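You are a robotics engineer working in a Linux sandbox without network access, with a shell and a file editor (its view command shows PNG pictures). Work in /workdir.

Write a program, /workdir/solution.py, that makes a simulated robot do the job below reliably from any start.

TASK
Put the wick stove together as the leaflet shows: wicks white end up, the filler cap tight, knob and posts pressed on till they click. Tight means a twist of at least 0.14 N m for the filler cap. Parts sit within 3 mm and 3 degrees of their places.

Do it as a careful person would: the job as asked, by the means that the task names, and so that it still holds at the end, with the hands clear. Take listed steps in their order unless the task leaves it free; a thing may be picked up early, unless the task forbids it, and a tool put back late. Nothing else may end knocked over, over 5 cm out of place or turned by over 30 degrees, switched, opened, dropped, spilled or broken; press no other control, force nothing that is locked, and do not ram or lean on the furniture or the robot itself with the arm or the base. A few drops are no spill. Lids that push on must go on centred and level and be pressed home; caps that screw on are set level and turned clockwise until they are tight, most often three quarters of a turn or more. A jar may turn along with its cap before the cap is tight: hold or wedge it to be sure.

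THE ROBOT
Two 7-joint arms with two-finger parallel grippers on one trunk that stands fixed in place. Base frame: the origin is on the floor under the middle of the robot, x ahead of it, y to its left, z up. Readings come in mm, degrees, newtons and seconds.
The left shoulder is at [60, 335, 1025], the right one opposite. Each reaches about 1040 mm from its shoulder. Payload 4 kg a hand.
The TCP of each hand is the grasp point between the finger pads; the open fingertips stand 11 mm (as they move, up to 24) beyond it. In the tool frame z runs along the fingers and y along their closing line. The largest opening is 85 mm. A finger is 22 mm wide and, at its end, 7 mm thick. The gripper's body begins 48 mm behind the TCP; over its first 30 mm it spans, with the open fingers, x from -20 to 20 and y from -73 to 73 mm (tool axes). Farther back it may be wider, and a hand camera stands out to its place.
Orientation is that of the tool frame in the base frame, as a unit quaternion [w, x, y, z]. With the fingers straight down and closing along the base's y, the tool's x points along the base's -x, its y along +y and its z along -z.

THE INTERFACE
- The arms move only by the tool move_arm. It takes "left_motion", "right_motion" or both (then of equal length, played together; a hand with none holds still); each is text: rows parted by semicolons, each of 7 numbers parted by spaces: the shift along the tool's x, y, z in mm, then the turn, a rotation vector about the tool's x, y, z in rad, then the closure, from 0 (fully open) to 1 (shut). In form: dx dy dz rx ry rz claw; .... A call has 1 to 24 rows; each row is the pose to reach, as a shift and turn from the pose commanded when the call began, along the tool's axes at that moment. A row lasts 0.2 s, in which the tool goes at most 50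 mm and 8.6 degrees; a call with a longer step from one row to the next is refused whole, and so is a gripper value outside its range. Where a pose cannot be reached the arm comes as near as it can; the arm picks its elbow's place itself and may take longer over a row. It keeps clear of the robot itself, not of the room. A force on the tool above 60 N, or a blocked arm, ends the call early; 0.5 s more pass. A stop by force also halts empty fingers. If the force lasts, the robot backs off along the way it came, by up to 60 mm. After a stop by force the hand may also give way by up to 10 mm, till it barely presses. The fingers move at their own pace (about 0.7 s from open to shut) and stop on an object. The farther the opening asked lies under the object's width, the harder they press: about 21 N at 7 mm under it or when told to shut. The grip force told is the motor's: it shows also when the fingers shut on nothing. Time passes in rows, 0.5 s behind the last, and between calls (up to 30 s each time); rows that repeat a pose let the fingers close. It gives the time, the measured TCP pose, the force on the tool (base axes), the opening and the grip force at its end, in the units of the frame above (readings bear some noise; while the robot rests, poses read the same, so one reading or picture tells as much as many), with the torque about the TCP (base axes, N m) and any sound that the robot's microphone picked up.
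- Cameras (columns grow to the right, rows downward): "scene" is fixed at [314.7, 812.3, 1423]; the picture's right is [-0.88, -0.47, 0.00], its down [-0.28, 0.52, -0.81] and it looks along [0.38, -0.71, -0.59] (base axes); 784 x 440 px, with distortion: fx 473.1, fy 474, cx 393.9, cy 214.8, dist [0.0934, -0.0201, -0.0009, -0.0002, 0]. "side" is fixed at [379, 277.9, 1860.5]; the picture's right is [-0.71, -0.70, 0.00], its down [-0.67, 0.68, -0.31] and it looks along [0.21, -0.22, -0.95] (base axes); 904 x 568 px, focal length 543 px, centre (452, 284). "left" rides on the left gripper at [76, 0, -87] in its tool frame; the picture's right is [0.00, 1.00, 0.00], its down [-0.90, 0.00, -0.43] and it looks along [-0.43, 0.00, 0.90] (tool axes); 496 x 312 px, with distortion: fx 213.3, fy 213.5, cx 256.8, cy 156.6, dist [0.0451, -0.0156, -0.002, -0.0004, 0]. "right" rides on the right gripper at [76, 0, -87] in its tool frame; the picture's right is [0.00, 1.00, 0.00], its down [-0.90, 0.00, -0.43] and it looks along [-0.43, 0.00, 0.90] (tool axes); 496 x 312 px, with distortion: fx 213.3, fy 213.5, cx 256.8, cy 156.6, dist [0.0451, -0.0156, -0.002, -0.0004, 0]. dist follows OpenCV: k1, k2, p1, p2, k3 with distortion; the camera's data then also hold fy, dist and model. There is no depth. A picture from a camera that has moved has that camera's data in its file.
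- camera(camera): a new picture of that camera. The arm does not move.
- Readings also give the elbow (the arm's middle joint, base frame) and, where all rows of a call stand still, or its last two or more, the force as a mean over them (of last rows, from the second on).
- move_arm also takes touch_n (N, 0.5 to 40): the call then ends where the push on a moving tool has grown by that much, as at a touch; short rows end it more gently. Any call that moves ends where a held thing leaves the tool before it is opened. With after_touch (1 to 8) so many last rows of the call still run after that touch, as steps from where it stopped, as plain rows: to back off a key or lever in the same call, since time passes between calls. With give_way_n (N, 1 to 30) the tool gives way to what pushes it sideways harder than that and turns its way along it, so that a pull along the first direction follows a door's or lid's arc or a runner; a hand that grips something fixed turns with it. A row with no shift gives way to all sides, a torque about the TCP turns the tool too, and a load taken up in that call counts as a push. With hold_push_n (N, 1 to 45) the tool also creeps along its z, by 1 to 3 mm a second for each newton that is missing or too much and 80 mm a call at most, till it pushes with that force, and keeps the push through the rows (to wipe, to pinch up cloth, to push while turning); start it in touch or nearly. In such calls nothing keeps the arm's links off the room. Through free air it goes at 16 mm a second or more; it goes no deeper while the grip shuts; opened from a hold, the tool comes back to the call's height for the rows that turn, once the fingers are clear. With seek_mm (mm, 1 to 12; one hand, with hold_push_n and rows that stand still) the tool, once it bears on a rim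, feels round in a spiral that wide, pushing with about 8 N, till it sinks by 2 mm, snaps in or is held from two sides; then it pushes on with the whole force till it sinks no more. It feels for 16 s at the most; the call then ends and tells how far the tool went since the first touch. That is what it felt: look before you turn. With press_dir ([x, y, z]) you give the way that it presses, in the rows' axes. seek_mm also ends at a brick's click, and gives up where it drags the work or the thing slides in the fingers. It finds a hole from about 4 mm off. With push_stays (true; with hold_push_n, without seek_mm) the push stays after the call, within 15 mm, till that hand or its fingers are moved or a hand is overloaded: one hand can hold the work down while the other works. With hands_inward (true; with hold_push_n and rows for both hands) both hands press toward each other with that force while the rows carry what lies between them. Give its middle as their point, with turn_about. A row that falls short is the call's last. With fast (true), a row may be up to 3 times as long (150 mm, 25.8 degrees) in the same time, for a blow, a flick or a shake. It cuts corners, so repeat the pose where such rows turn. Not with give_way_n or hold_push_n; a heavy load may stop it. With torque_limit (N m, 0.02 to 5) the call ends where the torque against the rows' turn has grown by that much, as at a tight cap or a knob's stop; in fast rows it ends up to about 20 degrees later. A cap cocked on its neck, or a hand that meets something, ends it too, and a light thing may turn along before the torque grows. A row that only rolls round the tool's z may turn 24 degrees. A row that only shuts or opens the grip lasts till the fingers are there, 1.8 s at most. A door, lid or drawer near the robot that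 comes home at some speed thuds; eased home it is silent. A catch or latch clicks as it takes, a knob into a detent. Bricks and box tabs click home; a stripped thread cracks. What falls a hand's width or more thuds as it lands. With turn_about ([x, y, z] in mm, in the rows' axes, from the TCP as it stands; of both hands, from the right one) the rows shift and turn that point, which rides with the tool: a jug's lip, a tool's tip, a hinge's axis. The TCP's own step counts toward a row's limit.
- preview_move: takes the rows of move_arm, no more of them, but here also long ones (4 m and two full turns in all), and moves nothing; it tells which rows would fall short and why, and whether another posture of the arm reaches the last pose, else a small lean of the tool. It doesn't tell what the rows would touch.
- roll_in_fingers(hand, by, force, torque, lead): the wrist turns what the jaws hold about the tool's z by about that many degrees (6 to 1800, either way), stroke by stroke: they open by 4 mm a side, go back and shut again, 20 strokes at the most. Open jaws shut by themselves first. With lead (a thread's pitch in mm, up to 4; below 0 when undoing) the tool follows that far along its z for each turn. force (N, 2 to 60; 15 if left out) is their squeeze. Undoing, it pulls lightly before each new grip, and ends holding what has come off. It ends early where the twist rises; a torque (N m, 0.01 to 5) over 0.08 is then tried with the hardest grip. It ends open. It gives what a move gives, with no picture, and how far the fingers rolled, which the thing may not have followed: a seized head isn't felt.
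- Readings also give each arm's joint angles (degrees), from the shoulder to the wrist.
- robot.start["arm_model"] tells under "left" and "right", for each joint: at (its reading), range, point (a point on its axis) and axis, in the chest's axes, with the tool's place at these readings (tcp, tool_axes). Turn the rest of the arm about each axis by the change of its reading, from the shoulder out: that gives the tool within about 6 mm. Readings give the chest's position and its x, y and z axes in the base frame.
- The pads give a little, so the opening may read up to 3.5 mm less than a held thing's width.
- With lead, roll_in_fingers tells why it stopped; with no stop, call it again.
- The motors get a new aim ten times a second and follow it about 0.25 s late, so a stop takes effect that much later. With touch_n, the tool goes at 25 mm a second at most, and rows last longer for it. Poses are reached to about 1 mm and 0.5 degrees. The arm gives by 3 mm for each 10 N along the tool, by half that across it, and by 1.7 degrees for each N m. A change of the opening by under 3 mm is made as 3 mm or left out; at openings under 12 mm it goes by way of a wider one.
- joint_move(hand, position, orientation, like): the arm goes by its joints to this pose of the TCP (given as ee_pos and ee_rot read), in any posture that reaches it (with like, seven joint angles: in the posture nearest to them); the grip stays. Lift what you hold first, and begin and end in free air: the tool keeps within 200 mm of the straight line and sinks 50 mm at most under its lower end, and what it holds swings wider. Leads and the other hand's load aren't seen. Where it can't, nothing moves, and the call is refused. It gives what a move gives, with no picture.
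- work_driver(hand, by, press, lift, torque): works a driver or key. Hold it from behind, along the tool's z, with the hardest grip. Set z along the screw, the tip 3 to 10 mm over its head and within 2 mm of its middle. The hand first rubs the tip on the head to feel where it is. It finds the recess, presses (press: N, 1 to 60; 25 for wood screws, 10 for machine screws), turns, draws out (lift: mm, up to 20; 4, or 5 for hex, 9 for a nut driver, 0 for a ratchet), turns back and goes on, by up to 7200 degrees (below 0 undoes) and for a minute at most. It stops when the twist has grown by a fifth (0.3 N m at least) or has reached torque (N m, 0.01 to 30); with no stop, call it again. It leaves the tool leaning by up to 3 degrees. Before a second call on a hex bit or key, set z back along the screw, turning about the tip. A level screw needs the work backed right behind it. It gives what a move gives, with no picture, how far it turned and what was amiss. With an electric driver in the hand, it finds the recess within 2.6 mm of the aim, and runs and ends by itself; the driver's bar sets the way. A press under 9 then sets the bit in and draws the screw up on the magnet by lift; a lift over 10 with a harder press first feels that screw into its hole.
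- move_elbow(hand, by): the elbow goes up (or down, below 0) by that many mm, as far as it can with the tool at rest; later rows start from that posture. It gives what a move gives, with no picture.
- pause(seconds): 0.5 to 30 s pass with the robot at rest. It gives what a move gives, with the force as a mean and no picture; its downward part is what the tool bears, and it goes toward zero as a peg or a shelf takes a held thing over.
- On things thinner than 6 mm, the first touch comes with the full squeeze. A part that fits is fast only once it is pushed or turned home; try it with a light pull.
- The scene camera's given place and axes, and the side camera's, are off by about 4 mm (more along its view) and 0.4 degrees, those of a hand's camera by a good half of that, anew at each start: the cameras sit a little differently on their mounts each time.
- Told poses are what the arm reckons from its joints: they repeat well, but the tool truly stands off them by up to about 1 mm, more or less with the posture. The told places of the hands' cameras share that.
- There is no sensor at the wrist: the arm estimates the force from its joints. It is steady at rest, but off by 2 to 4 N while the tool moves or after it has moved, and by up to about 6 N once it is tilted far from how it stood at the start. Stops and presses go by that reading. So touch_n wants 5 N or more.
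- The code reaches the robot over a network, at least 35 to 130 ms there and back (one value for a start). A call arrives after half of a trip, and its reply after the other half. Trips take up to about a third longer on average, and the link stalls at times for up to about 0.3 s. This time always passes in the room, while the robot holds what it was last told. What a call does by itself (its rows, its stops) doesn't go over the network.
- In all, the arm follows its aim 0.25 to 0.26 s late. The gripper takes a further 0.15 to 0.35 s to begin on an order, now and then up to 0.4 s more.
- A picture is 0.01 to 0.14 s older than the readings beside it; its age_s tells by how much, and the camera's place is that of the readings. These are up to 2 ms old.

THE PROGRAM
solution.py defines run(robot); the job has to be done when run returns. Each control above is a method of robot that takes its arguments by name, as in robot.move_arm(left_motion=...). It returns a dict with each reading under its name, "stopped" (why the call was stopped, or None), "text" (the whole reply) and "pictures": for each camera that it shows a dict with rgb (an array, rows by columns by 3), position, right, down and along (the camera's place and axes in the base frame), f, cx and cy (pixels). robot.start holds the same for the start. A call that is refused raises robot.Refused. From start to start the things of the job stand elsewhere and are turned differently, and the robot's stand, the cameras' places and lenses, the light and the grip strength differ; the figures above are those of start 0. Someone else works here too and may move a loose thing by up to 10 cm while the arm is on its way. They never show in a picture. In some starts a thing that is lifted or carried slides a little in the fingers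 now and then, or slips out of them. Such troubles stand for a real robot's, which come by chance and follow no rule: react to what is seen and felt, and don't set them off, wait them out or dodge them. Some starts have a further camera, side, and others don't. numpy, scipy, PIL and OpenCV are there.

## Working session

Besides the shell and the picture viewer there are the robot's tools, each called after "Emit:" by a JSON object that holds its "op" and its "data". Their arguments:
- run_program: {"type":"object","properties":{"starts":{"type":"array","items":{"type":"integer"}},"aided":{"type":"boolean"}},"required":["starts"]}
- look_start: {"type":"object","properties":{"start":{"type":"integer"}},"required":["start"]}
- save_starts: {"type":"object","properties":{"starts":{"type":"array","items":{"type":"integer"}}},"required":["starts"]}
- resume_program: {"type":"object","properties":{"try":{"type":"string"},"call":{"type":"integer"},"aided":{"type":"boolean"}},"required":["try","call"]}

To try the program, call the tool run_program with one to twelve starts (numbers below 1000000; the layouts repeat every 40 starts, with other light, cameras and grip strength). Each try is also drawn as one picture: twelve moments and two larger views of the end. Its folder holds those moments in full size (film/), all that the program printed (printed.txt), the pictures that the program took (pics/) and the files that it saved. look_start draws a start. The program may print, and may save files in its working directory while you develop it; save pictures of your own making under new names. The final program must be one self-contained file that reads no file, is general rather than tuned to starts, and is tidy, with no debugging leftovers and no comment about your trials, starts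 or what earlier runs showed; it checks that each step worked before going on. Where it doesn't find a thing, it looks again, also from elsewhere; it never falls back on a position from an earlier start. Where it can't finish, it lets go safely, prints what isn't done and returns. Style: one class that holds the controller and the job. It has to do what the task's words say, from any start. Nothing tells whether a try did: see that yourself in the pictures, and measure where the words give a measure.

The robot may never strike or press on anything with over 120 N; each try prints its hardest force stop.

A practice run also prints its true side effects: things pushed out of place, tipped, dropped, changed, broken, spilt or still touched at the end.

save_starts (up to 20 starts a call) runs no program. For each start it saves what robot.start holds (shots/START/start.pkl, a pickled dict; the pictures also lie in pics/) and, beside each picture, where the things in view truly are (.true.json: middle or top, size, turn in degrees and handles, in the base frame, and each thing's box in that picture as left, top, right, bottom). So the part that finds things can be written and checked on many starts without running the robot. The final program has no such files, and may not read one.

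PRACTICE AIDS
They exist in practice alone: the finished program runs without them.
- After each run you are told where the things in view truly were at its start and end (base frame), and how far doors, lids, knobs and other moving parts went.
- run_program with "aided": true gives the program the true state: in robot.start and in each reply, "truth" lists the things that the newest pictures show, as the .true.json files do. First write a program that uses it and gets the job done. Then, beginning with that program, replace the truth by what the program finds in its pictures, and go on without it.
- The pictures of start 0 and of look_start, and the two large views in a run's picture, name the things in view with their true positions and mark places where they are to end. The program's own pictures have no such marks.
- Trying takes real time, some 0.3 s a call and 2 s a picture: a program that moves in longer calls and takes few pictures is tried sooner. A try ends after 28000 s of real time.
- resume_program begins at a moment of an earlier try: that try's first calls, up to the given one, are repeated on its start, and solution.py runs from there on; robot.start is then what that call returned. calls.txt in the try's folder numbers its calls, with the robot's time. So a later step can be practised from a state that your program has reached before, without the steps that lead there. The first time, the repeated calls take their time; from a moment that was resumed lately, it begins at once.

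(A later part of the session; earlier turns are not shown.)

Emit:
{"op": "run_program", "data": {"starts": [19,10,0,9,5,13,27,21], "aided": true}}

```text
start 19: the program ran to its end; ended at 1217 s after 567 calls; force stops 0; side effects: none; picture: runs/019_start19/film.png
truly, at the start (base frame, mm): stove wick middle [534.0, 220.0, 774.0], turned -90.0 degrees; stove wick middle [534.0, 184.0, 774.0], turned -90.0 degrees; stove wick middle [534.0, 148.0, 774.0], turned -90.0 degrees; stove wick middle [534.0, 112.0, 774.0], turned -90.0 degrees; stove wick middle [574.0, 220.0, 774.0], turned -90.0 degrees; stove wick middle [574.0, 184.0, 774.0], turned -90.0 degrees; stove wick middle [574.0, 148.0, 774.0], turned -90.0 degrees; stove wick middle [574.0, 112.0, 774.0], turned -90.0 degrees; inner chimney middle [843.0, -270.0, 784.0], turned 82.0 degrees; outer chimney middle [718.0, -282.0, 787.0], turned -86.0 degrees; heat shield middle [769.0, -415.0, 794.0], turned -90.0 degrees; flame spreader middle [510.0, -246.0, 755.0], turned -179.0 degrees; pan support middle [753.0, 200.0, 752.0], turned 28.0 degrees; filler cap middle [527.0, 295.0, 750.0], turned -63.0 degrees; wick knob middle [609.0, -236.0, 750.0], turned 92.0 degrees; support post middle [654.0, -380.0, 824.0], turned -90.0 degrees
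truly, at the end (base frame, mm): stove wick middle [749.0, -85.0, 836.0], turned -117.0 degrees; stove wick middle [700.0, -105.0, 836.0], turned -120.0 degrees; stove wick middle [679.0, -55.0, 836.0], turned -165.0 degrees; stove wick middle [729.0, -35.0, 836.0], turned -148.0 degrees; stove wick middle [729.0, -105.0, 836.0], turned 172.0 degrees; stove wick middle [680.0, -84.0, 836.0], turned -75.0 degrees; stove wick middle [699.0, -35.0, 836.0], turned -118.0 degrees; stove wick middle [749.0, -55.0, 836.0], turned -149.0 degrees; inner chimney middle [715.0, -70.0, 891.0], turned 112.0 degrees; outer chimney middle [714.0, -69.0, 894.0], turned -99.0 degrees; heat shield middle [713.0, -70.0, 901.0], turned -73.0 degrees; flame spreader middle [715.0, -71.0, 940.0], turned -102.0 degrees; pan support middle [715.0, -70.0, 969.0], turned 30.0 degrees; filler cap middle [666.0, 13.0, 834.0], turned -161.0 degrees; wick knob middle [666.0, -153.0, 839.0], turned -176.0 degrees; support post middle [759.0, 8.0, 887.0], turned 0.0 degrees
outer chimney: it slipped out of the fingers.
outer chimney: it slipped out of the fingers.
The stove is put together.

start 10: the program ran to its end; ended at 1106 s after 505 calls; force stops 0; side effects: none; picture: runs/019_start10/film.png
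truly, at the start (base frame, mm): stove wick middle [384.0, 270.0, 774.0], turned -90.0 degrees; stove wick middle [384.0, 234.0, 774.0], turned -90.0 degrees; stove wick middle [384.0, 198.0, 774.0], turned -90.0 degrees; stove wick middle [384.0, 162.0, 774.0], turned -90.0 degrees; stove wick middle [424.0, 270.0, 774.0], turned -90.0 degrees; stove wick middle [424.0, 234.0, 774.0], turned -90.0 degrees; stove wick middle [424.0, 198.0, 774.0], turned -90.0 degrees; stove wick middle [424.0, 162.0, 774.0], turned -90.0 degrees; inner chimney middle [450.0, -434.0, 784.0], turned 175.0 degrees; outer chimney middle [657.0, -214.0, 787.0], turned -1.0 degrees; heat shield middle [595.0, -422.0, 794.0], turned 98.0 degrees; flame spreader middle [431.0, -292.0, 755.0], turned -54.0 degrees; pan support middle [615.0, 261.0, 752.0], turned -16.0 degrees; filler cap middle [443.0, 391.0, 750.0], turned 43.0 degrees; wick knob middle [558.0, -224.0, 750.0], turned -92.0 degrees; support post middle [504.0, -330.0, 824.0], turned -90.0 degrees
truly, at the end (base frame, mm): stove wick middle [600.0, -34.0, 836.0], turned -164.0 degrees; stove wick middle [550.0, -55.0, 836.0], turned -90.0 degrees; stove wick middle [579.0, -55.0, 836.0], turned -90.0 degrees; stove wick middle [599.0, -5.0, 836.0], turned -165.0 degrees; inner chimney middle [564.0, -20.0, 891.0], turned -174.0 degrees; outer chimney middle [564.0, -20.0, 894.0], turned -6.0 degrees; heat shield middle [563.0, -19.0, 901.0], turned -156.0 degrees; flame spreader middle [564.0, -20.0, 940.0], turned -96.0 degrees; pan support middle [564.0, -20.0, 969.0], turned 30.0 degrees; filler cap middle [516.0, 63.0, 834.0], turned -105.0 degrees; wick knob middle [516.0, -103.0, 839.0], turned -94.0 degrees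; support post middle [609.0, 58.0, 887.0], turned 15.0 degrees; support post middle [474.0, -20.0, 887.0], turned -15.0 degrees; support post middle [609.0, -98.0, 887.0], turned -60.0 degrees
The stove is put together.

start 0: the program ran to its end; ended at 1213 s after 557 calls; force stops 0; side effects: none; picture: runs/019_start0/film.png
truly, at the start (base frame, mm): stove wick middle [584.0, 320.0, 774.0], turned -90.0 degrees; stove wick middle [584.0, 284.0, 774.0], turned -90.0 degrees; stove wick middle [584.0, 248.0, 774.0], turned -90.0 degrees; stove wick middle [584.0, 212.0, 774.0], turned -90.0 degrees; stove wick middle [624.0, 320.0, 774.0], turned -90.0 degrees; stove wick middle [624.0, 284.0, 774.0], turned -90.0 degrees; stove wick middle [624.0, 248.0, 774.0], turned -90.0 degrees; stove wick middle [624.0, 212.0, 774.0], turned -90.0 degrees; inner chimney middle [584.0, -399.0, 784.0], turned -105.0 degrees; outer chimney middle [728.0, -184.0, 787.0], turned 177.0 degrees; heat shield middle [817.0, -372.0, 794.0], turned 87.0 degrees; flame spreader middle [556.0, -149.0, 755.0], turned -112.0 degrees; pan support middle [791.0, 339.0, 752.0], turned -153.0 degrees; filler cap middle [583.0, 414.0, 750.0], turned 127.0 degrees; wick knob middle [593.0, 25.0, 750.0], turned 54.0 degrees; support post middle [704.0, -280.0, 824.0], turned -90.0 degrees
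truly, at the end (base frame, mm): stove wick middle [729.0, 45.0, 836.0], turned -24.0 degrees; stove wick middle [779.0, 65.0, 836.0], turned -140.0 degrees; stove wick middle [779.0, -5.0, 836.0], turned -72.0 degrees; stove wick middle [730.0, 15.0, 836.0], turned -46.0 degrees; stove wick middle [750.0, 65.0, 836.0], turned -165.0 degrees; stove wick middle [800.0, 45.0, 836.0], turned -135.0 degrees; inner chimney middle [765.0, 30.0, 891.0], turned -121.0 degrees; outer chimney middle [764.0, 31.0, 894.0], turned -99.0 degrees; heat shield middle [765.0, 30.0, 901.0], turned 88.0 degrees; flame spreader middle [765.0, 30.0, 940.0], turned -133.0 degrees; pan support middle [765.0, 30.0, 969.0], turned 150.0 degrees; filler cap middle [716.0, 113.0, 834.0], turned 166.0 degrees; wick knob middle [716.0, -53.0, 839.0], turned 99.0 degrees; support post middle [809.0, 108.0, 887.0], turned 0.0 degrees; support post middle [674.0, 30.0, 887.0], turned -30.0 degrees; support post middle [809.0, -48.0, 887.0], turned -105.0 degrees
flame spreader: it is no longer in its place.
post: it can't be seen on its seat.
The stove is put together.

start 9: the program ran to its end; ended at 1291 s after 565 calls; force stops 0; side effects: none; picture: runs/019_start9/film.png
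truly, at the start (base frame, mm): stove wick middle [484.0, 420.0, 774.0], turned -90.0 degrees; stove wick middle [484.0, 384.0, 774.0], turned -90.0 degrees; stove wick middle [484.0, 348.0, 774.0], turned -90.0 degrees; stove wick middle [484.0, 312.0, 774.0], turned -90.0 degrees; stove wick middle [524.0, 420.0, 774.0], turned -90.0 degrees; stove wick middle [524.0, 384.0, 774.0], turned -90.0 degrees; stove wick middle [524.0, 348.0, 774.0], turned -90.0 degrees; stove wick middle [524.0, 312.0, 774.0], turned -90.0 degrees; inner chimney middle [572.0, -91.0, 784.0], turned -139.0 degrees; outer chimney middle [829.0, -59.0, 783.0], turned -97.0 degrees; heat shield middle [719.0, -215.0, 794.0], turned -90.0 degrees; flame spreader middle [477.0, -197.0, 755.0], turned 59.0 degrees; pan support middle [666.0, 469.0, 752.0], turned 93.0 degrees; filler cap middle [427.0, 594.0, 738.0], turned 130.0 degrees; wick knob middle [426.0, -83.0, 745.0], turned -62.0 degrees; support post middle [604.0, -180.0, 824.0], turned -90.0 degrees
truly, at the end (base frame, mm): stove wick middle [699.0, 116.0, 836.0], turned 158.0 degrees; stove wick middle [650.0, 95.0, 836.0], turned -165.0 degrees; stove wick middle [629.0, 144.0, 836.0], turned -174.0 degrees; stove wick middle [679.0, 165.0, 836.0], turned 146.0 degrees; stove wick middle [679.0, 95.0, 836.0], turned 165.0 degrees; stove wick middle [629.0, 116.0, 836.0], turned -179.0 degrees; stove wick middle [650.0, 165.0, 836.0], turned -164.0 degrees; stove wick middle [699.0, 144.0, 836.0], turned -135.0 degrees; inner chimney middle [665.0, 130.0, 891.0], turned -96.0 degrees; outer chimney middle [830.0, -59.0, 782.0], turned -97.0 degrees; heat shield middle [719.0, -215.0, 794.0], turned -90.0 degrees; flame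 spreader middle [665.0, 130.0, 940.0], turned 145.0 degrees; pan support middle [666.0, 469.0, 752.0], turned 93.0 degrees; filler cap middle [616.0, 213.0, 834.0], turned 86.0 degrees; wick knob middle [616.0, 47.0, 839.0], turned -144.0 degrees; support post middle [604.0, -180.0, 824.0], turned -90.0 degrees
outer chimney: it is no longer in its place.
outer chimney: it isn't where it seemed to be.
outer chimney: it isn't where it seemed to be.
outer chimney: it isn't where it seemed to be.
outer chimney: it isn't where it seemed to be.
outer chimney: it isn't where it seemed to be.
outer chimney: it isn't where it seemed to be.
Stopped: the outer chimney could not be fitted.
Not done: outer chimney, heat shield, post, post, post, pan support.

start 5: the program ran to its end; ended at 1176 s after 561 calls; force stops 0; side effects: none; picture: runs/019_start5/film.png
truly, at the start (base frame, mm): stove wick middle [434.0, 420.0, 774.0], turned -90.0 degrees; stove wick middle [434.0, 384.0, 774.0], turned -90.0 degrees; stove wick middle [434.0, 348.0, 774.0], turned -90.0 degrees; stove wick middle [434.0, 312.0, 774.0], turned -90.0 degrees; stove wick middle [474.0, 420.0, 774.0], turned -90.0 degrees; stove wick middle [474.0, 384.0, 774.0], turned -90.0 degrees; stove wick middle [474.0, 348.0, 774.0], turned -90.0 degrees; stove wick middle [474.0, 312.0, 774.0], turned -90.0 degrees; inner chimney middle [516.0, -48.0, 784.0], turned -6.0 degrees; outer chimney middle [708.0, -76.0, 787.0], turned -17.0 degrees; heat shield middle [669.0, -215.0, 794.0], turned -90.0 degrees; flame spreader middle [424.0, -178.0, 755.0], turned -95.0 degrees; pan support middle [646.0, 488.0, 752.0], turned 143.0 degrees; filler cap middle [445.0, 467.0,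 750.0], turned -84.0 degrees; wick knob middle [427.0, -310.0, 743.0], turned -176.0 degrees; support post middle [554.0, -180.0, 824.0], turned -90.0 degrees
truly, at the end (base frame, mm): stove wick middle [647.0, 117.0, 836.0], turned -21.0 degrees; stove wick middle [598.0, 96.0, 836.0], turned -163.0 degrees; stove wick middle [628.0, 95.0, 836.0], turned 126.0 degrees; stove wick middle [648.0, 145.0, 836.0], turned 36.0 degrees; inner chimney middle [613.0, 131.0, 891.0], turned 100.0 degrees; outer chimney middle [612.0, 130.0, 894.0], turned 2.0 degrees; heat shield middle [613.0, 130.0, 901.0], turned -125.0 degrees; flame spreader middle [612.0, 131.0, 940.0], turned 15.0 degrees; pan support middle [646.0, 488.0, 752.0], turned 143.0 degrees; filler cap middle [563.0, 213.0, 834.0], turned 139.0 degrees; wick knob middle [566.0, 47.0, 839.0], turned 40.0 degrees; support post middle [659.0, 214.0, 888.0], turned 12.0 degrees; support post middle [554.0, -220.0, 824.0], turned -90.0 degrees; support post middle [554.0, -260.0, 824.0], turned -90.0 degrees; stove tank middle [612.0, 131.0, 800.0], turned -89.0 degrees; cream parts board middle [569.0, 130.0, 753.0], turned -90.0 degrees
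flame spreader: it doesn't go onto its seat.
heat shield: it slipped out of the fingers.
post: the arm didn't get there.
^
                         self.others(part), seats)
                         ^^^^^^^^^^^^^^^^^^^^^^^^^
  File "solution.py", line 1547, in f
    r = g(*a, **k)
  File "solution.py", line 720, in search
    poses = proposals(shape, views, np.array(low, float), np.array(high, float), turns, known)
  File "solution.py", line 627, in proposals
    volume = coverage(cells[:, None], views, [cue_map(shape, view) for view in views]).astype(np.float32)
             ^^^^^^^^^^^^^^^^^^^^^^^^^^^^^^^^^^^^^^^^^^^^^^^^^^^^^^^^^^^^^^^^^^^^^^^^^^^^^^^^
AttributeError: 'float' object has no attribute 'astype'

start 13: the program ran to its end; ended at 1184 s after 547 calls; force stops 0; side effects: none; picture: runs/019_start13/film.png
truly, at the start (base frame, mm): stove wick middle [484.0, 320.0, 774.0], turned -90.0 degrees; stove wick middle [484.0, 284.0, 774.0], turned -90.0 degrees; stove wick middle [484.0, 248.0, 774.0], turned -90.0 degrees; stove wick middle [484.0, 212.0, 774.0], turned -90.0 degrees; stove wick middle [524.0, 320.0, 774.0], turned -90.0 degrees; stove wick middle [524.0, 284.0, 774.0], turned -90.0 degrees; stove wick middle [524.0, 248.0, 774.0], turned -90.0 degrees; stove wick middle [524.0, 212.0, 774.0], turned -90.0 degrees; inner chimney middle [455.0, -249.0, 784.0], turned -132.0 degrees; outer chimney middle [620.0, -175.0, 787.0], turned -98.0 degrees; heat shield middle [811.0, -204.0, 793.0], turned 165.0 degrees; flame spreader middle [505.0, -409.0, 752.0], turned 112.0 degrees; pan support middle [702.0, 332.0, 752.0], turned 2.0 degrees; filler cap middle [446.0, 446.0, 750.0], turned 165.0 degrees; wick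 knob middle [513.0, 99.0, 750.0], turned 128.0 degrees; support post middle [604.0, -280.0, 824.0], turned -90.0 degrees
truly, at the end (base frame, mm): stove wick middle [629.0, 45.0, 836.0], turned 0.0 degrees; stove wick middle [629.0, 15.0, 836.0], turned -164.0 degrees; stove wick middle [650.0, 65.0, 836.0], turned -45.0 degrees; inner chimney middle [664.0, 30.0, 891.0], turned -101.0 degrees; outer chimney middle [664.0, 30.0, 894.0], turned -161.0 degrees; heat shield middle [664.0, 31.0, 901.0], turned 151.0 degrees; flame spreader middle [665.0, 31.0, 940.0], turned -124.0 degrees; pan support middle [664.0, 30.0, 969.0], turned 30.0 degrees; filler cap middle [616.0, 113.0, 834.0], turned 36.0 degrees; wick knob middle [616.0, -53.0, 839.0], turned 37.0 degrees; support post middle [709.0, 108.0, 887.0], turned 0.0 degrees; support post middle [574.0, 30.0, 887.0], turned -45.0 degrees; support post middle [709.0, -48.0, 887.0], turned -105.0 degrees; dish brush middle [50.0, -648.0, 930.0], turned 180.0 degrees
filler cap: it is no longer in its place.
The stove is put together.

start 27: the program ran to its end; ended at 1059 s after 446 calls; force stops 0; side effects: none; picture: runs/019_start27/film.png
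truly, at the start (base frame, mm): stove wick middle [534.0, 270.0, 774.0], turned -90.0 degrees; stove wick middle [534.0, 234.0, 774.0], turned -90.0 degrees; stove wick middle [534.0, 198.0, 774.0], turned -90.0 degrees; stove wick middle [534.0, 162.0, 774.0], turned -90.0 degrees; stove wick middle [574.0, 270.0, 774.0], turned -90.0 degrees; stove wick middle [574.0, 234.0, 774.0], turned -90.0 degrees; stove wick middle [574.0, 198.0, 774.0], turned -90.0 degrees; stove wick middle [574.0, 162.0, 774.0], turned -90.0 degrees; inner chimney middle [570.0, -518.0, 758.0], turned -1.0 degrees; outer chimney middle [784.0, -220.0, 787.0], turned -90.0 degrees; heat shield middle [752.0, -402.0, 794.0], turned -3.0 degrees; flame spreader middle [526.0, -233.0, 755.0], turned 167.0 degrees; pan support middle [744.0, 290.0, 752.0], turned 78.0 degrees; filler cap middle [502.0, 378.0, 750.0], turned 42.0 degrees; wick knob middle [543.0, 120.0, 750.0], turned 124.0 degrees; support post middle [654.0, -330.0, 824.0], turned -90.0 degrees
truly, at the end (base frame, mm): stove wick middle [749.0, -35.0, 836.0], turned -135.0 degrees; stove wick middle [700.0, -55.0, 836.0], turned -105.0 degrees; stove wick middle [679.0, -6.0, 836.0], turned -113.0 degrees; stove wick middle [729.0, 15.0, 836.0], turned -66.0 degrees; stove wick middle [728.0, -55.0, 836.0], turned 173.0 degrees; stove wick middle [679.0, -35.0, 836.0], turned -104.0 degrees; stove wick middle [699.0, 15.0, 836.0], turned -120.0 degrees; stove wick middle [749.0, -6.0, 836.0], turned -162.0 degrees; inner chimney middle [570.0, -518.0, 758.0], turned -1.0 degrees; outer chimney middle [784.0, -220.0, 787.0], turned -90.0 degrees; heat shield middle [752.0, -402.0, 794.0], turned -3.0 degrees; flame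 spreader middle [526.0, -233.0, 755.0], turned 167.0 degrees; pan support middle [744.0, 290.0, 752.0], turned 78.0 degrees; filler cap middle [666.0, 63.0, 834.0], turned 18.0 degrees; wick knob middle [666.0, -103.0, 839.0], turned 91.0 degrees; support post middle [654.0, -330.0, 824.0], turned -90.0 degrees
inner chimney: it isn't where it seemed to be.
inner chimney: it isn't where it seemed to be.
inner chimney: it isn't where it seemed to be.
inner chimney: it isn't where it seemed to be.
inner chimney: it isn't where it seemed to be.
inner chimney: it isn't where it seemed to be.
inner chimney: it isn't where it seemed to be.
Stopped: the inner chimney could not be fitted.
Not done: inner chimney, flame spreader, outer chimney, heat shield, post, post, post, pan support.

start 21: the program ran to its end; ended at 1134 s after 515 calls; force stops 0; side effects: none; picture: runs/019_start21/film.png
truly, at the start (base frame, mm): stove wick middle [434.0, 320.0, 774.0], turned -90.0 degrees; stove wick middle [434.0, 284.0, 774.0], turned -90.0 degrees; stove wick middle [434.0, 248.0, 774.0], turned -90.0 degrees; stove wick middle [434.0, 212.0, 774.0], turned -90.0 degrees; stove wick middle [474.0, 320.0, 774.0], turned -90.0 degrees; stove wick middle [474.0, 284.0, 774.0], turned -90.0 degrees; stove wick middle [474.0, 248.0, 774.0], turned -90.0 degrees; stove wick middle [474.0, 212.0, 774.0], turned -90.0 degrees; inner chimney middle [430.0, 42.0, 784.0], turned 155.0 degrees; outer chimney middle [700.0, -173.0, 787.0], turned -177.0 degrees; heat shield middle [657.0, -421.0, 792.0], turned -7.0 degrees; flame spreader middle [522.0, -164.0, 755.0], turned 53.0 degrees; pan support middle [646.0, 365.0, 752.0], turned 25.0 degrees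; filler cap middle [431.0, 440.0, 750.0], turned -128.0 degrees; wick knob middle [442.0, -166.0, 750.0], turned -86.0 degrees; support post middle [554.0, -280.0, 824.0], turned -90.0 degrees
truly, at the end (base frame, mm): stove wick middle [649.0, 15.0, 836.0], turned -106.0 degrees; stove wick middle [599.0, -5.0, 836.0], turned 134.0 degrees; stove wick middle [578.0, 45.0, 836.0], turned -130.0 degrees; stove wick middle [629.0, 65.0, 836.0], turned -123.0 degrees; stove wick middle [629.0, -5.0, 836.0], turned -90.0 degrees; stove wick middle [579.0, 15.0, 836.0], turned -90.0 degrees; stove wick middle [600.0, 65.0, 836.0], turned -87.0 degrees; stove wick middle [649.0, 45.0, 836.0], turned -148.0 degrees; inner chimney middle [614.0, 30.0, 891.0], turned 26.0 degrees; outer chimney middle [614.0, 30.0, 894.0], turned 146.0 degrees; heat shield middle [614.0, 30.0, 901.0], turned 77.0 degrees; flame spreader middle [615.0, 31.0, 940.0], turned 72.0 degrees; pan support middle [614.0, 31.0, 969.0], turned 30.0 degrees; filler cap middle [566.0, 113.0, 834.0], turned -167.0 degrees; wick knob middle [566.0, -53.0, 839.0], turned 147.0 degrees; support post middle [659.0, 108.0, 887.0], turned 15.0 degrees
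The stove is put together.
```

```bash
cd /workdir; ls; wc -l src/*.py; cat build.sh; ls runs | tail -20
```

```text
base.py
base2.py
both.sh
build.sh
cal0.pkl
cal10.pkl
cal17.pkl
collect.py
dev.py
ed.py
geo.py
h_dev.py
ims.py
lib.py
m1.py
m2.py
m3.py
m4.py
m5.py
m6.py
m7.py
m8.py
meas.py
mont.py
pics
runs
rv.py
shots
solution.py
src
start0
stove17.pkl
t1.py
t2.py
t3.py
v
x1.py
x2.py
x3.py
x4.py
x5.py
x6.py
x7.py
y1.py
y2.py
y3.py
y4.py
  159 src/a_geo.py
  151 src/b_models.py
   55 src/c_robot.py
  138 src/d_views.py
  228 src/e_search.py
  197 src/f_plan.py
  561 src/g_job.py
 1489 total
#!/bin/sh
cd /workdir
if [ "$1" = final ]; then cat src/*.py > solution.py; else cat src/*.py h_dev.py > solution.py; fi
python -c "import ast;ast.parse(open('solution.py').read())" && wc -l solution.py
016_start12
016_start15
016_start22
016_start31
016_start33
016_start38
016_start4
017_start1
018_start1
018_start10
018_start16
018_start19
019_start0
019_start10
019_start13
019_start19
019_start21
019_start27
019_start5
019_start9
```

```bash
cd /workdir; cat src/g_job.py | sed -n 1,420p
```

```text
# ------------------------------------------------------------------ the job

class Trouble(Exception):
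    """Something went otherwise than planned."""


class Missing(Trouble):
    """A part is not where it was thought to be."""


class StoveAssembly:
    """The controller of both arms, and the job that it does."""

    ATTEMPTS = 7
    FOUND = 0.18        # the least evidence for a thing in close views
    PRESENT = 0.12      # the least evidence for a thing where it is expected
    TOUCH = 7           # N
    CLICK = 26          # N
    TIGHT = 0.2         # N m
    TAPS = [(0, 0), (2, 0), (-2, 0), (0, 1.7), (0, -1.7), (4, 0), (-4, 0)]      # along and across the pads

    def __init__(self, robot):
        self.robot, self.reading = robot, robot.start
        chest = np.array(robot.start["chest position"])
        self.arms = [Record(name=name, side=side, shoulder=chest + [60, 335 * side, 0], parked=False, opening=OPEN,
                            load=None, mount=CAMERA, white=None) for name, side in zip(HANDS, (1, -1))]
        self.things, self.stove, self.backdrop = [], None, None
        self.steps = [Record(name=name, seat=seat, done=False) for name, seat in STEPS]
        self.outlooks, self.reference, self.stands = [], [], []

    # -------------------------------------------------------------- the steps

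    def run(self):
        try:
            self.take_stock()
            for name in dict.fromkeys(step.name for step in self.steps):
                if MODELS[name].rod:
                    self.find_rods(name)
                for step in self.open_steps(name):
                    self.complete(step)
        except (Trouble, self.robot.Refused) as trouble:
            print(f"Stopped: {trouble}.")
        self.withdraw()
        left = [step.name for step in self.steps if not step.done]
        print("Not done: " + ", ".join(left) + "." if left else "The stove is put together.")

    def open_steps(self, name):
        return [step for step in self.steps if step.name == name and not step.done]

    def complete(self, step):
        """Work at one step until it is seen to be done, finding the part anew after each trouble."""
        for _ in range(self.ATTEMPTS):
            if step.done:
                return
            part = min((thing for thing in self.loose() if thing.name == step.name),
                       key=lambda thing: (thing.setbacks > 1, thing.sure, norm(middle(thing) - middle(self.stove))))
            try:
                self.bring(part, step)
                self.secure(part)
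            except Trouble as trouble:
                print(f"{part.name}: {trouble}.")
                self.empty_hands()
                part.sure, part.lost = False, part.lost or isinstance(trouble, Missing)
                part.setbacks += 1
        if not step.done:
            raise Trouble(f"the {step.name} could not be fitted")

    def bring(self, part, step):
        """Get a part onto its seat, laying it down in between if it can't be turned upright in one go."""
        if not part.sure:
            self.locate(part)
        if self.step_of(part):
            return
        seat, drops = self.stove.pose @ step.seat, part.shape.drops
        plan = self.plan(part, seat, drops)
        if not plan:
            self.lay_aside(part, seat)
            self.locate(part)
            plan = self.plan(part, seat, drops)
        if not plan:
            raise Trouble("there is no way to take it")
        self.pick(part, plan)
        self.insert(plan.arm, plan)
        if part.shape.clicks:
            part.fast = self.press(plan.arm)
        self.release(plan.arm)
        self.confirm(part, plan.arm)

    def secure(self, part):
        """Finish the step of a part that is on its seat."""
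        step = self.step_of(part)
        if not step:
            raise Trouble("it doesn't sit on its seat")
        if part.name == "filler cap":
            self.tighten(part)
        elif part.shape.clicks and not part.fast:
            self.press_from_above(part)
        part.seated = step.done = True

    def step_of(self, part):
        """The open step on whose seat a part is."""
        for step in self.open_steps(part.name):
            if misfit(part.shape, part.pose, self.stove.pose @ step.seat) < 1:
                return step
        return None

    # -------------------------------------------------------------- what stands where

    def loose(self):
        return [thing for thing in self.things if thing.name in dict(STEPS) and not thing.seated]

    def others(self, part=None):
        return [thing for thing in self.things if thing is not part and not thing.lost]

    def region(self, centre, reach, height=0):
        """The corners of a space to search: round a centre, from the table up to a height over the board."""
        level = self.stove.pose[2, 3]
        return np.r_[centre[:2] - reach, level - BOARD_THICKNESS], np.r_[centre[:2] + reach, level + height]

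    def take_stock(self):
        """Find the stove, the two blocks with their wicks and posts, and the other parts."""
        self.place_stove(self.find_stove())
        shape, rough = self.stove.shape, self.stove.pose[:3, 3]
        for arm, (x, y) in product(self.arms, [(-70, 380), (50, 250), (-70, 90)]):
            self.outlooks.append(self.outlook([arm], rough[None] + [x, arm.side * y, 0], 410, 10))
        views = self.survey()
        self.place_stove(search(shape, views, rough - [40, 40, 24], rough + [40, 40, 24], [])[0])
        edges = apply(self.stove.pose, shape.edges[:, :3])
        close = [self.look_from(*self.outlook([arm], edges, 270, 25)) for arm in self.arms[::-1]]
        self.place_stove(fitted(shape, self.stove.pose, views + close, [3, 3, 3, 0.01, 0.01, 2]))
        if evidence(shape, self.stove.pose, close) < self.FOUND:
            raise Trouble("the stove isn't where it seemed to be")
        for name in ("wick rack", "post rack", "heat shield", "pan support", "outer chimney", "inner chimney",
                     "flame spreader", "filler cap", "knob"):
            offset, reach = ((-45, 0), (155, 375)) if MODELS[name].level else ((-30, -65), (220, 535))
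            low, high = self.region(middle(self.stove)[:2] + offset, np.array(reach))
            self.things.append(make_thing(name, search(MODELS[name], views, low, high, self.things)[0]))

    def find_rods(self, name):
        """Look closely at the block of wicks or posts, and keep views of the bench from before any of them is taken."""
        rack = next(thing for thing in self.things if thing.name == f"{name} rack")
        for _ in range(self.ATTEMPTS):
            try:
                self.locate(rack)
                break
            except Missing:
                rack.lost = True
        else:
            raise Trouble(f"the {name}s are nowhere to be seen")
        rods = [make_thing(name, rack.pose @ shift(*stand)) for stand in STANDS[name]]
        for rod in rods:
            rod.sure, rod.views = True, rack.views
        self.things = [thing for thing in self.things if thing is not rack] + [make_thing(f"{name} block", rack.pose)] + rods
        self.stands = [make_thing(name, rod.pose) for rod in rods]
        self.reference = self.survey()

    def find_stove(self):
        """A rough pose of the stove from the first pictures or, failing that, from new ones."""
        pictures = self.robot.start["pictures"]
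        for arm in self.arms:
            self.rest(arm)
        for x in (450, 600, None):
            views = [make_view(pictures[name], camera_pose(pictures[name]), tool, OPEN) for name, tool in
                     [("scene", None)] + [(hand, camera_pose(pictures[hand]) @ inv(CAMERA)) for hand in HANDS]]
            for view in views:
                view.white = board_colour([view])
            pose, score = search(MODELS["stove"], views, [400, -350, 690], [950, 350, 790], [])
            if score > 0.15:
                return pose
            if x:
                for arm in self.arms:
                    self.rest(arm, shift(x, 200 * arm.side, 1100) @ turn(y=-20) @ turn(z=180) @ DOWN)
                pictures = {name: self.robot.camera(camera=name)["pictures"][name] for name in ("scene", *HANDS)}
                for arm in self.arms:
                    self.rest(arm)
        raise Trouble("the stove is nowhere to be seen")

    def place_stove(self, pose):
        board = shift(*pose[:3, 3])
        self.stove, self.backdrop = make_thing("stove", pose), make_thing("backdrop", board)
        self.things = [self.stove, make_thing("bench", board)]

    def locate(self, part):
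        """Find a part from close by; a lost one is first looked for in the holes near it, then all round."""
        shape, wide = part.shape, []
        seats = [self.stove.pose @ step.seat for step in self.open_steps(part.name)]
        if part.lost:
            if shape.rod and self.find_in_holes(part, seats):
                return
            wide = self.survey()
            self.update_others(part, wide)
            low, high = self.region(middle(part), 130 + 110 * len(part.decoys), top(self.stove) - self.stove.pose[2, 3])
            limits = self.region(middle(self.stove) - [0, 65, 0], np.array([280, 600]), np.inf)
            part.pose, _ = search(shape, wide, np.maximum(low, limits[0]), np.minimum(high, limits[1]),
                                  self.others(part) + part.decoys, seats)
            part.lost = False
        part.views = self.look_closely([part])
        height = max(0, bottom(part) - self.stove.pose[2, 3]) + 15 * bool(wide)
        pose, score = search(shape, part.views + wide * shape.rod, *self.region(middle(part), 30 if shape.rod else 60, height),
                             self.others(part), seats)
        if score < self.FOUND:
            part.decoys += [make_thing(part.name, part.pose)] * bool(wide)
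            raise Missing("it isn't where it seemed to be")
        part.pose, part.sure, part.decoys = pose, True, []

    def find_in_holes(self, rod, seats):
        """Whether a lost rod stands in one of the empty holes near where it was last."""
        holes = [make_thing(rod.name, pose) for pose in seats] + self.stands
        holes = [hole for hole in holes if norm((middle(hole) - middle(rod))[:2]) < 45
                 and clearance(rod.shape, hole.pose, [thing for thing in self.others(rod) if thing.name == rod.name]) > 0]
        if not holes:
            return False
        views, known = self.look_closely(holes), self.others(rod)
        poses = [fitted(rod.shape, hole.pose, views, [1, 1, 0.5, 1.5, 1.5, 0.1], blockers=known) for hole in holes]
        scores = [presence(rod.shape, pose, views, known) for pose in poses]
        if max(scores) > self.FOUND:
            rod.pose, rod.views, rod.sure, rod.lost = poses[np.argmax(scores)], views, True, False
        return rod.sure

    def update_others(self, part, views):
        """Follow the loose parts that somebody has moved."""
        for thing in self.loose():
            if thing is not part and not thing.shape.rod:
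                known = self.others(thing)
                pose, score = search(thing.shape, views, *self.region(middle(thing), 110), known)
                if score > 1.5 * evidence(thing.shape, thing.pose, views, 0, known):
                    thing.pose, thing.sure = pose, False

    # -------------------------------------------------------------- looking

    def outlook(self, arms, target, distance, slant=30, unlike=None):
        for extra in (0, 60, 140):
            found = plan_look(arms, target, distance + extra, self.others() + [self.backdrop], slant, unlike)
            if found:
                return found
        raise Trouble("it is out of the hands' sight")

    def survey(self):
        """Views of the whole bench, always from the same places. The first ones also calibrate the cameras."""
        shots = []
        for arm, tool in self.outlooks:
            self.travel(arm, tool, OPEN)
            shots.append(self.shoot(arm))
        for arm in self.arms:
            if arm.white is None:
                own = [shot for shot in shots if shot.arm is arm]
                arm.mount = calibrate([shot.picture for shot in own], own[0].opening)
                arm.white = board_colour([self.develop(shot) for shot in own])
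        views = [self.develop(shot) for shot in shots]
        for view, old in zip(views, self.reference):
            view.before = old, self.stove.pose[2, 3] + 28
        return views

    def look_closely(self, things):
        """Two views of some things from different sides."""
        points = np.concatenate([apply(thing.pose, thing.shape.spots) for thing in things])
        views = []
        for _ in range(2):
            views.append(self.look_from(*self.outlook(self.arms, points, 175 + 0.4 * np.ptp(points, axis=0).max(),
                                                      unlike=views[0] if views else None)))
        return views

    def look_from(self, arm, tool):
        self.travel(arm, tool, OPEN)
        return self.look(arm)

    def look(self, arm):
        return self.develop(self.shoot(arm))

    def shoot(self, arm):
        picture = self.robot.camera(camera=arm.name)["pictures"][arm.name]
        tool = camera_pose(picture) @ inv(CAMERA)
        tool[:3, 3] = self.tool(arm)[:3, 3]
        return Record(arm=arm, picture=picture, tool=tool, opening=self.width(arm))

    @staticmethod
    def develop(shot):
        view = make_view(shot.picture, shot.tool @ shot.arm.mount, shot.tool, shot.opening)
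        view.white = shot.arm.white
        return view

    def register(self, view):
        """The small motion that takes the stove as it is known to the stove as one view shows it."""
        guides = [self.stove] + [thing for thing in self.things if thing.seated]
        return fit(guides, [view], [1.2, 1.2, 0.4, 0.1, 0.1, 0.3], blockers=self.others())

    def sight(self, arm):
        """See how the load sits in the fingers, which let it slide and swivel. Returns the line of sight to its foot."""
        view, tool, load = self.look(arm), self.tool(arm), arm.load
        pads = tool @ shift(z=fingertip(load.grip.width) - load.grip.depth)
        pivot = shift(*pads[:3, 3]) @ swing(tool[:3, 2], -UP) @ shift(*-tool[:3, 3]) @ tool
        load.part.pose = fitted(load.part.shape, tool @ load.hold, [view], [0.6, 0.2, 0.9, 0.4, 2, 0.4],
                                reaches=(6, 4, 3, 2, 1.5, 1.5), blockers=self.others(load.part), pivot=pivot)
        load.hold = inv(tool) @ load.part.pose
        return unit(load.part.pose[:3, 3] - view.eye)

    def confirm(self, part, arm):
        """See where a part that was just let go has come to rest."""
        view, known = self.look(arm), self.others(part)
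        motion = self.register(view)
        pose = fitted(part.shape, motion @ part.pose, [view], [1, 1, 1, 1, 1, 0.5], blockers=known)
        part.pose, part.views = inv(motion) @ pose, [view]
        if presence(part.shape, pose, [view], known) < self.PRESENT:
            raise Missing("it can't be seen on its seat")

    # -------------------------------------------------------------- handling parts

    def plan(self, part, target, drops=(0,)):
        known = self.others(part)
        return (plan_transfer(self.arms, part, target, known + [self.backdrop], drops)
                or plan_transfer(self.arms, part, target, known, drops))

    def pick(self, part, plan):
        """Take a last look at a part from just behind the grasp, then take it."""
        arm, shape, known = plan.arm, part.shape, self.others(part)
        self.travel(arm, plan.pose @ plan.grasp @ shift(z=-HOVER), plan.opening)
        view = self.look(arm)
        sigma = [1.5, 1.5, 0.5, 1, 1, 1] if abs(plan.pose[2, 2]) > 0.995 else [1.5, 1.5, 1.5, 2, 2, 2]
        part.pose = fitted(shape, plan.pose, [view] + part.views, sigma, blockers=known)
        if presence(shape, part.pose, [view], known) < self.PRESENT:
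            raise Missing("it is no longer in its place")
        grasp = part.pose @ plan.grasp
        self.go(arm, grasp @ shift(z=-HOVER + 10))
        if self.go(arm, grasp, 4, self.TOUCH) and norm((self.tool(arm) - grasp)[:3, 3]) > 2.5:
            self.go(arm, grasp @ shift(z=-HOVER))
            raise Missing("the fingers met something on their way")
        x, _, z = (inv(self.tool(arm)) @ grasp)[:3, 3]
        self.set_fingers(arm, 0)
        if not self.holds(arm, plan.grip):
            self.set_fingers(arm, max(plan.opening, self.width(arm) + 6))
            self.go(arm, grasp @ shift(z=-HOVER))
            raise Missing("the fingers missed it")
        arm.load = Record(part=part, grip=plan.grip, hold=shift(x, 0, z) @ inv(plan.grasp), home=self.tool(arm))

    def holds(self, arm, grip):
        return self.width(arm) > 1 and abs(self.width(arm) - grip.width) < 3.5

    @staticmethod
    def carrying(arm, pose, height=0):
        """The tool pose that has the load at a height over a pose."""
        return shift(z=height) @ pose @ inv(arm.load.hold)

    def insert(self, arm, plan):
        """Line the load up over its seat by sight and lower it by feel, trying a little aside if it meets the rim."""
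        part, shape = arm.load.part, arm.load.part.shape
        over = shift(z=shape.rise) @ plan.goal
        showing = plan_showing(arm, over, self.others(part)) if shape.rod else over
        self.travel(arm, self.carrying(arm, showing))
        for _ in range(2):
            ray = self.sight(arm)
            self.go(arm, self.carrying(arm, over), 10)
            self.go(arm, self.carrying(arm, plan.goal, shape.entry + 7), 4, self.TOUCH)
            goal = self.register(self.look(arm)) @ plan.goal
            across = self.tool(arm)[:3, 1]
            for x, y in self.TAPS:
                aim = shift(*x * np.cross(across, UP) + y * across) @ goal
                self.go(arm, self.carrying(arm, aim, shape.entry + 4), 5, self.TOUCH)
                self.go(arm, self.carrying(arm, aim, plan.drop or -8), 1.3, self.TOUCH)
                height = (part.pose - goal)[2, 3]
                if height < plan.drop + max(3, shape.entry / 2 - 12):
                    part.pose = plan.goal
                    return
                if shape.rod and 2.5 < abs(height - shape.entry) < 12:
                    arm.load.hold = inv(self.tool(arm)) @ shift(*ray * (shape.entry - height) / ray[2]) @ part.pose
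                self.go(arm, shift(z=4) @ self.tool(arm))
            self.go(arm, self.carrying(arm, over), 10)
            self.go(arm, self.carrying(arm, showing), 10)
        raise Trouble("it doesn't go onto its seat")

    def press(self, arm):
        """Push straight down from a light touch; tells whether that gave a click."""
        pose = arm.load and arm.load.part.pose
        self.go(arm, shift(z=-21) @ self.tool(arm), 1, self.CLICK)
        if arm.load:
            arm.load.part.pose = pose
        return "snap" in self.reading["text"]

    def release(self, arm):
        """Take the push off the load, let go of it and draw back."""
        load, arm.load = arm.load, None
        push = self.reading[f"{arm.name}_contact_force"][2]
        if push > 5:
            self.go(arm, shift(z=0.5 * (push - 3)) @ self.tool(arm))
        self.set_fingers(arm, load.grip.release)
        self.go(arm, self.tool(arm) @ shift(z=-HOVER), 10)

    def lay_aside(self, part, seat):
        """Set a part down on a free spot of the board, turned so that it can be taken to its seat from there."""
        shape, known = part.shape, self.others(part)
        spots = self.stove.pose[:3, 3] + grid(span(-185, 60, 20), span(-390, 390, 20), [0])
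        gaps = separation(known[:1] + known[2:], spots + 15 * UP, shape.radius + 70)
        spot = spots[np.argmax(gaps - norm(spots - [520, 0, spots[0, 2]], axis=1) / 20)]
        options = []
        for rotation in [np.eye(4)] + list(turn(z=np.arange(0, 360, 45)) @ turn(y=90)):
            points = apply(rotation, shape.points - shape.middle)
            pose = shift(*spot - points[:, 2].min() * UP) @ rotation @ shift(*-shape.middle)
            first = self.plan(part, pose)
            second = first and plan_transfer(self.arms, make_thing(part.name, pose), seat, known, shape.drops)
            if second:
                options.append((first.cost + second.cost, first))
        if not options:
            raise Trouble("there is no way to take it")
        plan = min(options, key=lambda option: option[0])[1]
        self.pick(part, plan)
        self.set_down(plan.arm, self.carrying(plan.arm, plan.goal))

    def set_down(self, arm, tool):
        self.travel(arm, shift(z=15) @ tool)
        self.go(arm, shift(z=-4) @ tool, 1.3, self.TOUCH)
        self.release(arm)

    def upright_tool(self, part, height, opening, stroke=0):
        """The arm and upright tool pose that suit best to work on a part, with the fingertips at a height on it."""
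        centre = shift(*apply(part.pose, height * UP[None])[0])
        tools = centre @ turn(z=np.arange(0, 360, 5)) @ DOWN @ shift(z=-fingertip(opening))
        swept = tools[:, None] @ turn(z=span(0, stroke, 30))
        gaps = room(swept, opening + 10, self.others(part)).min(1)
        costs = [effort(arm, swept, HOVER).max(1) + crowding(gaps) - gaps / 10 + 0.3 * arm.parked for arm in self.arms]
```

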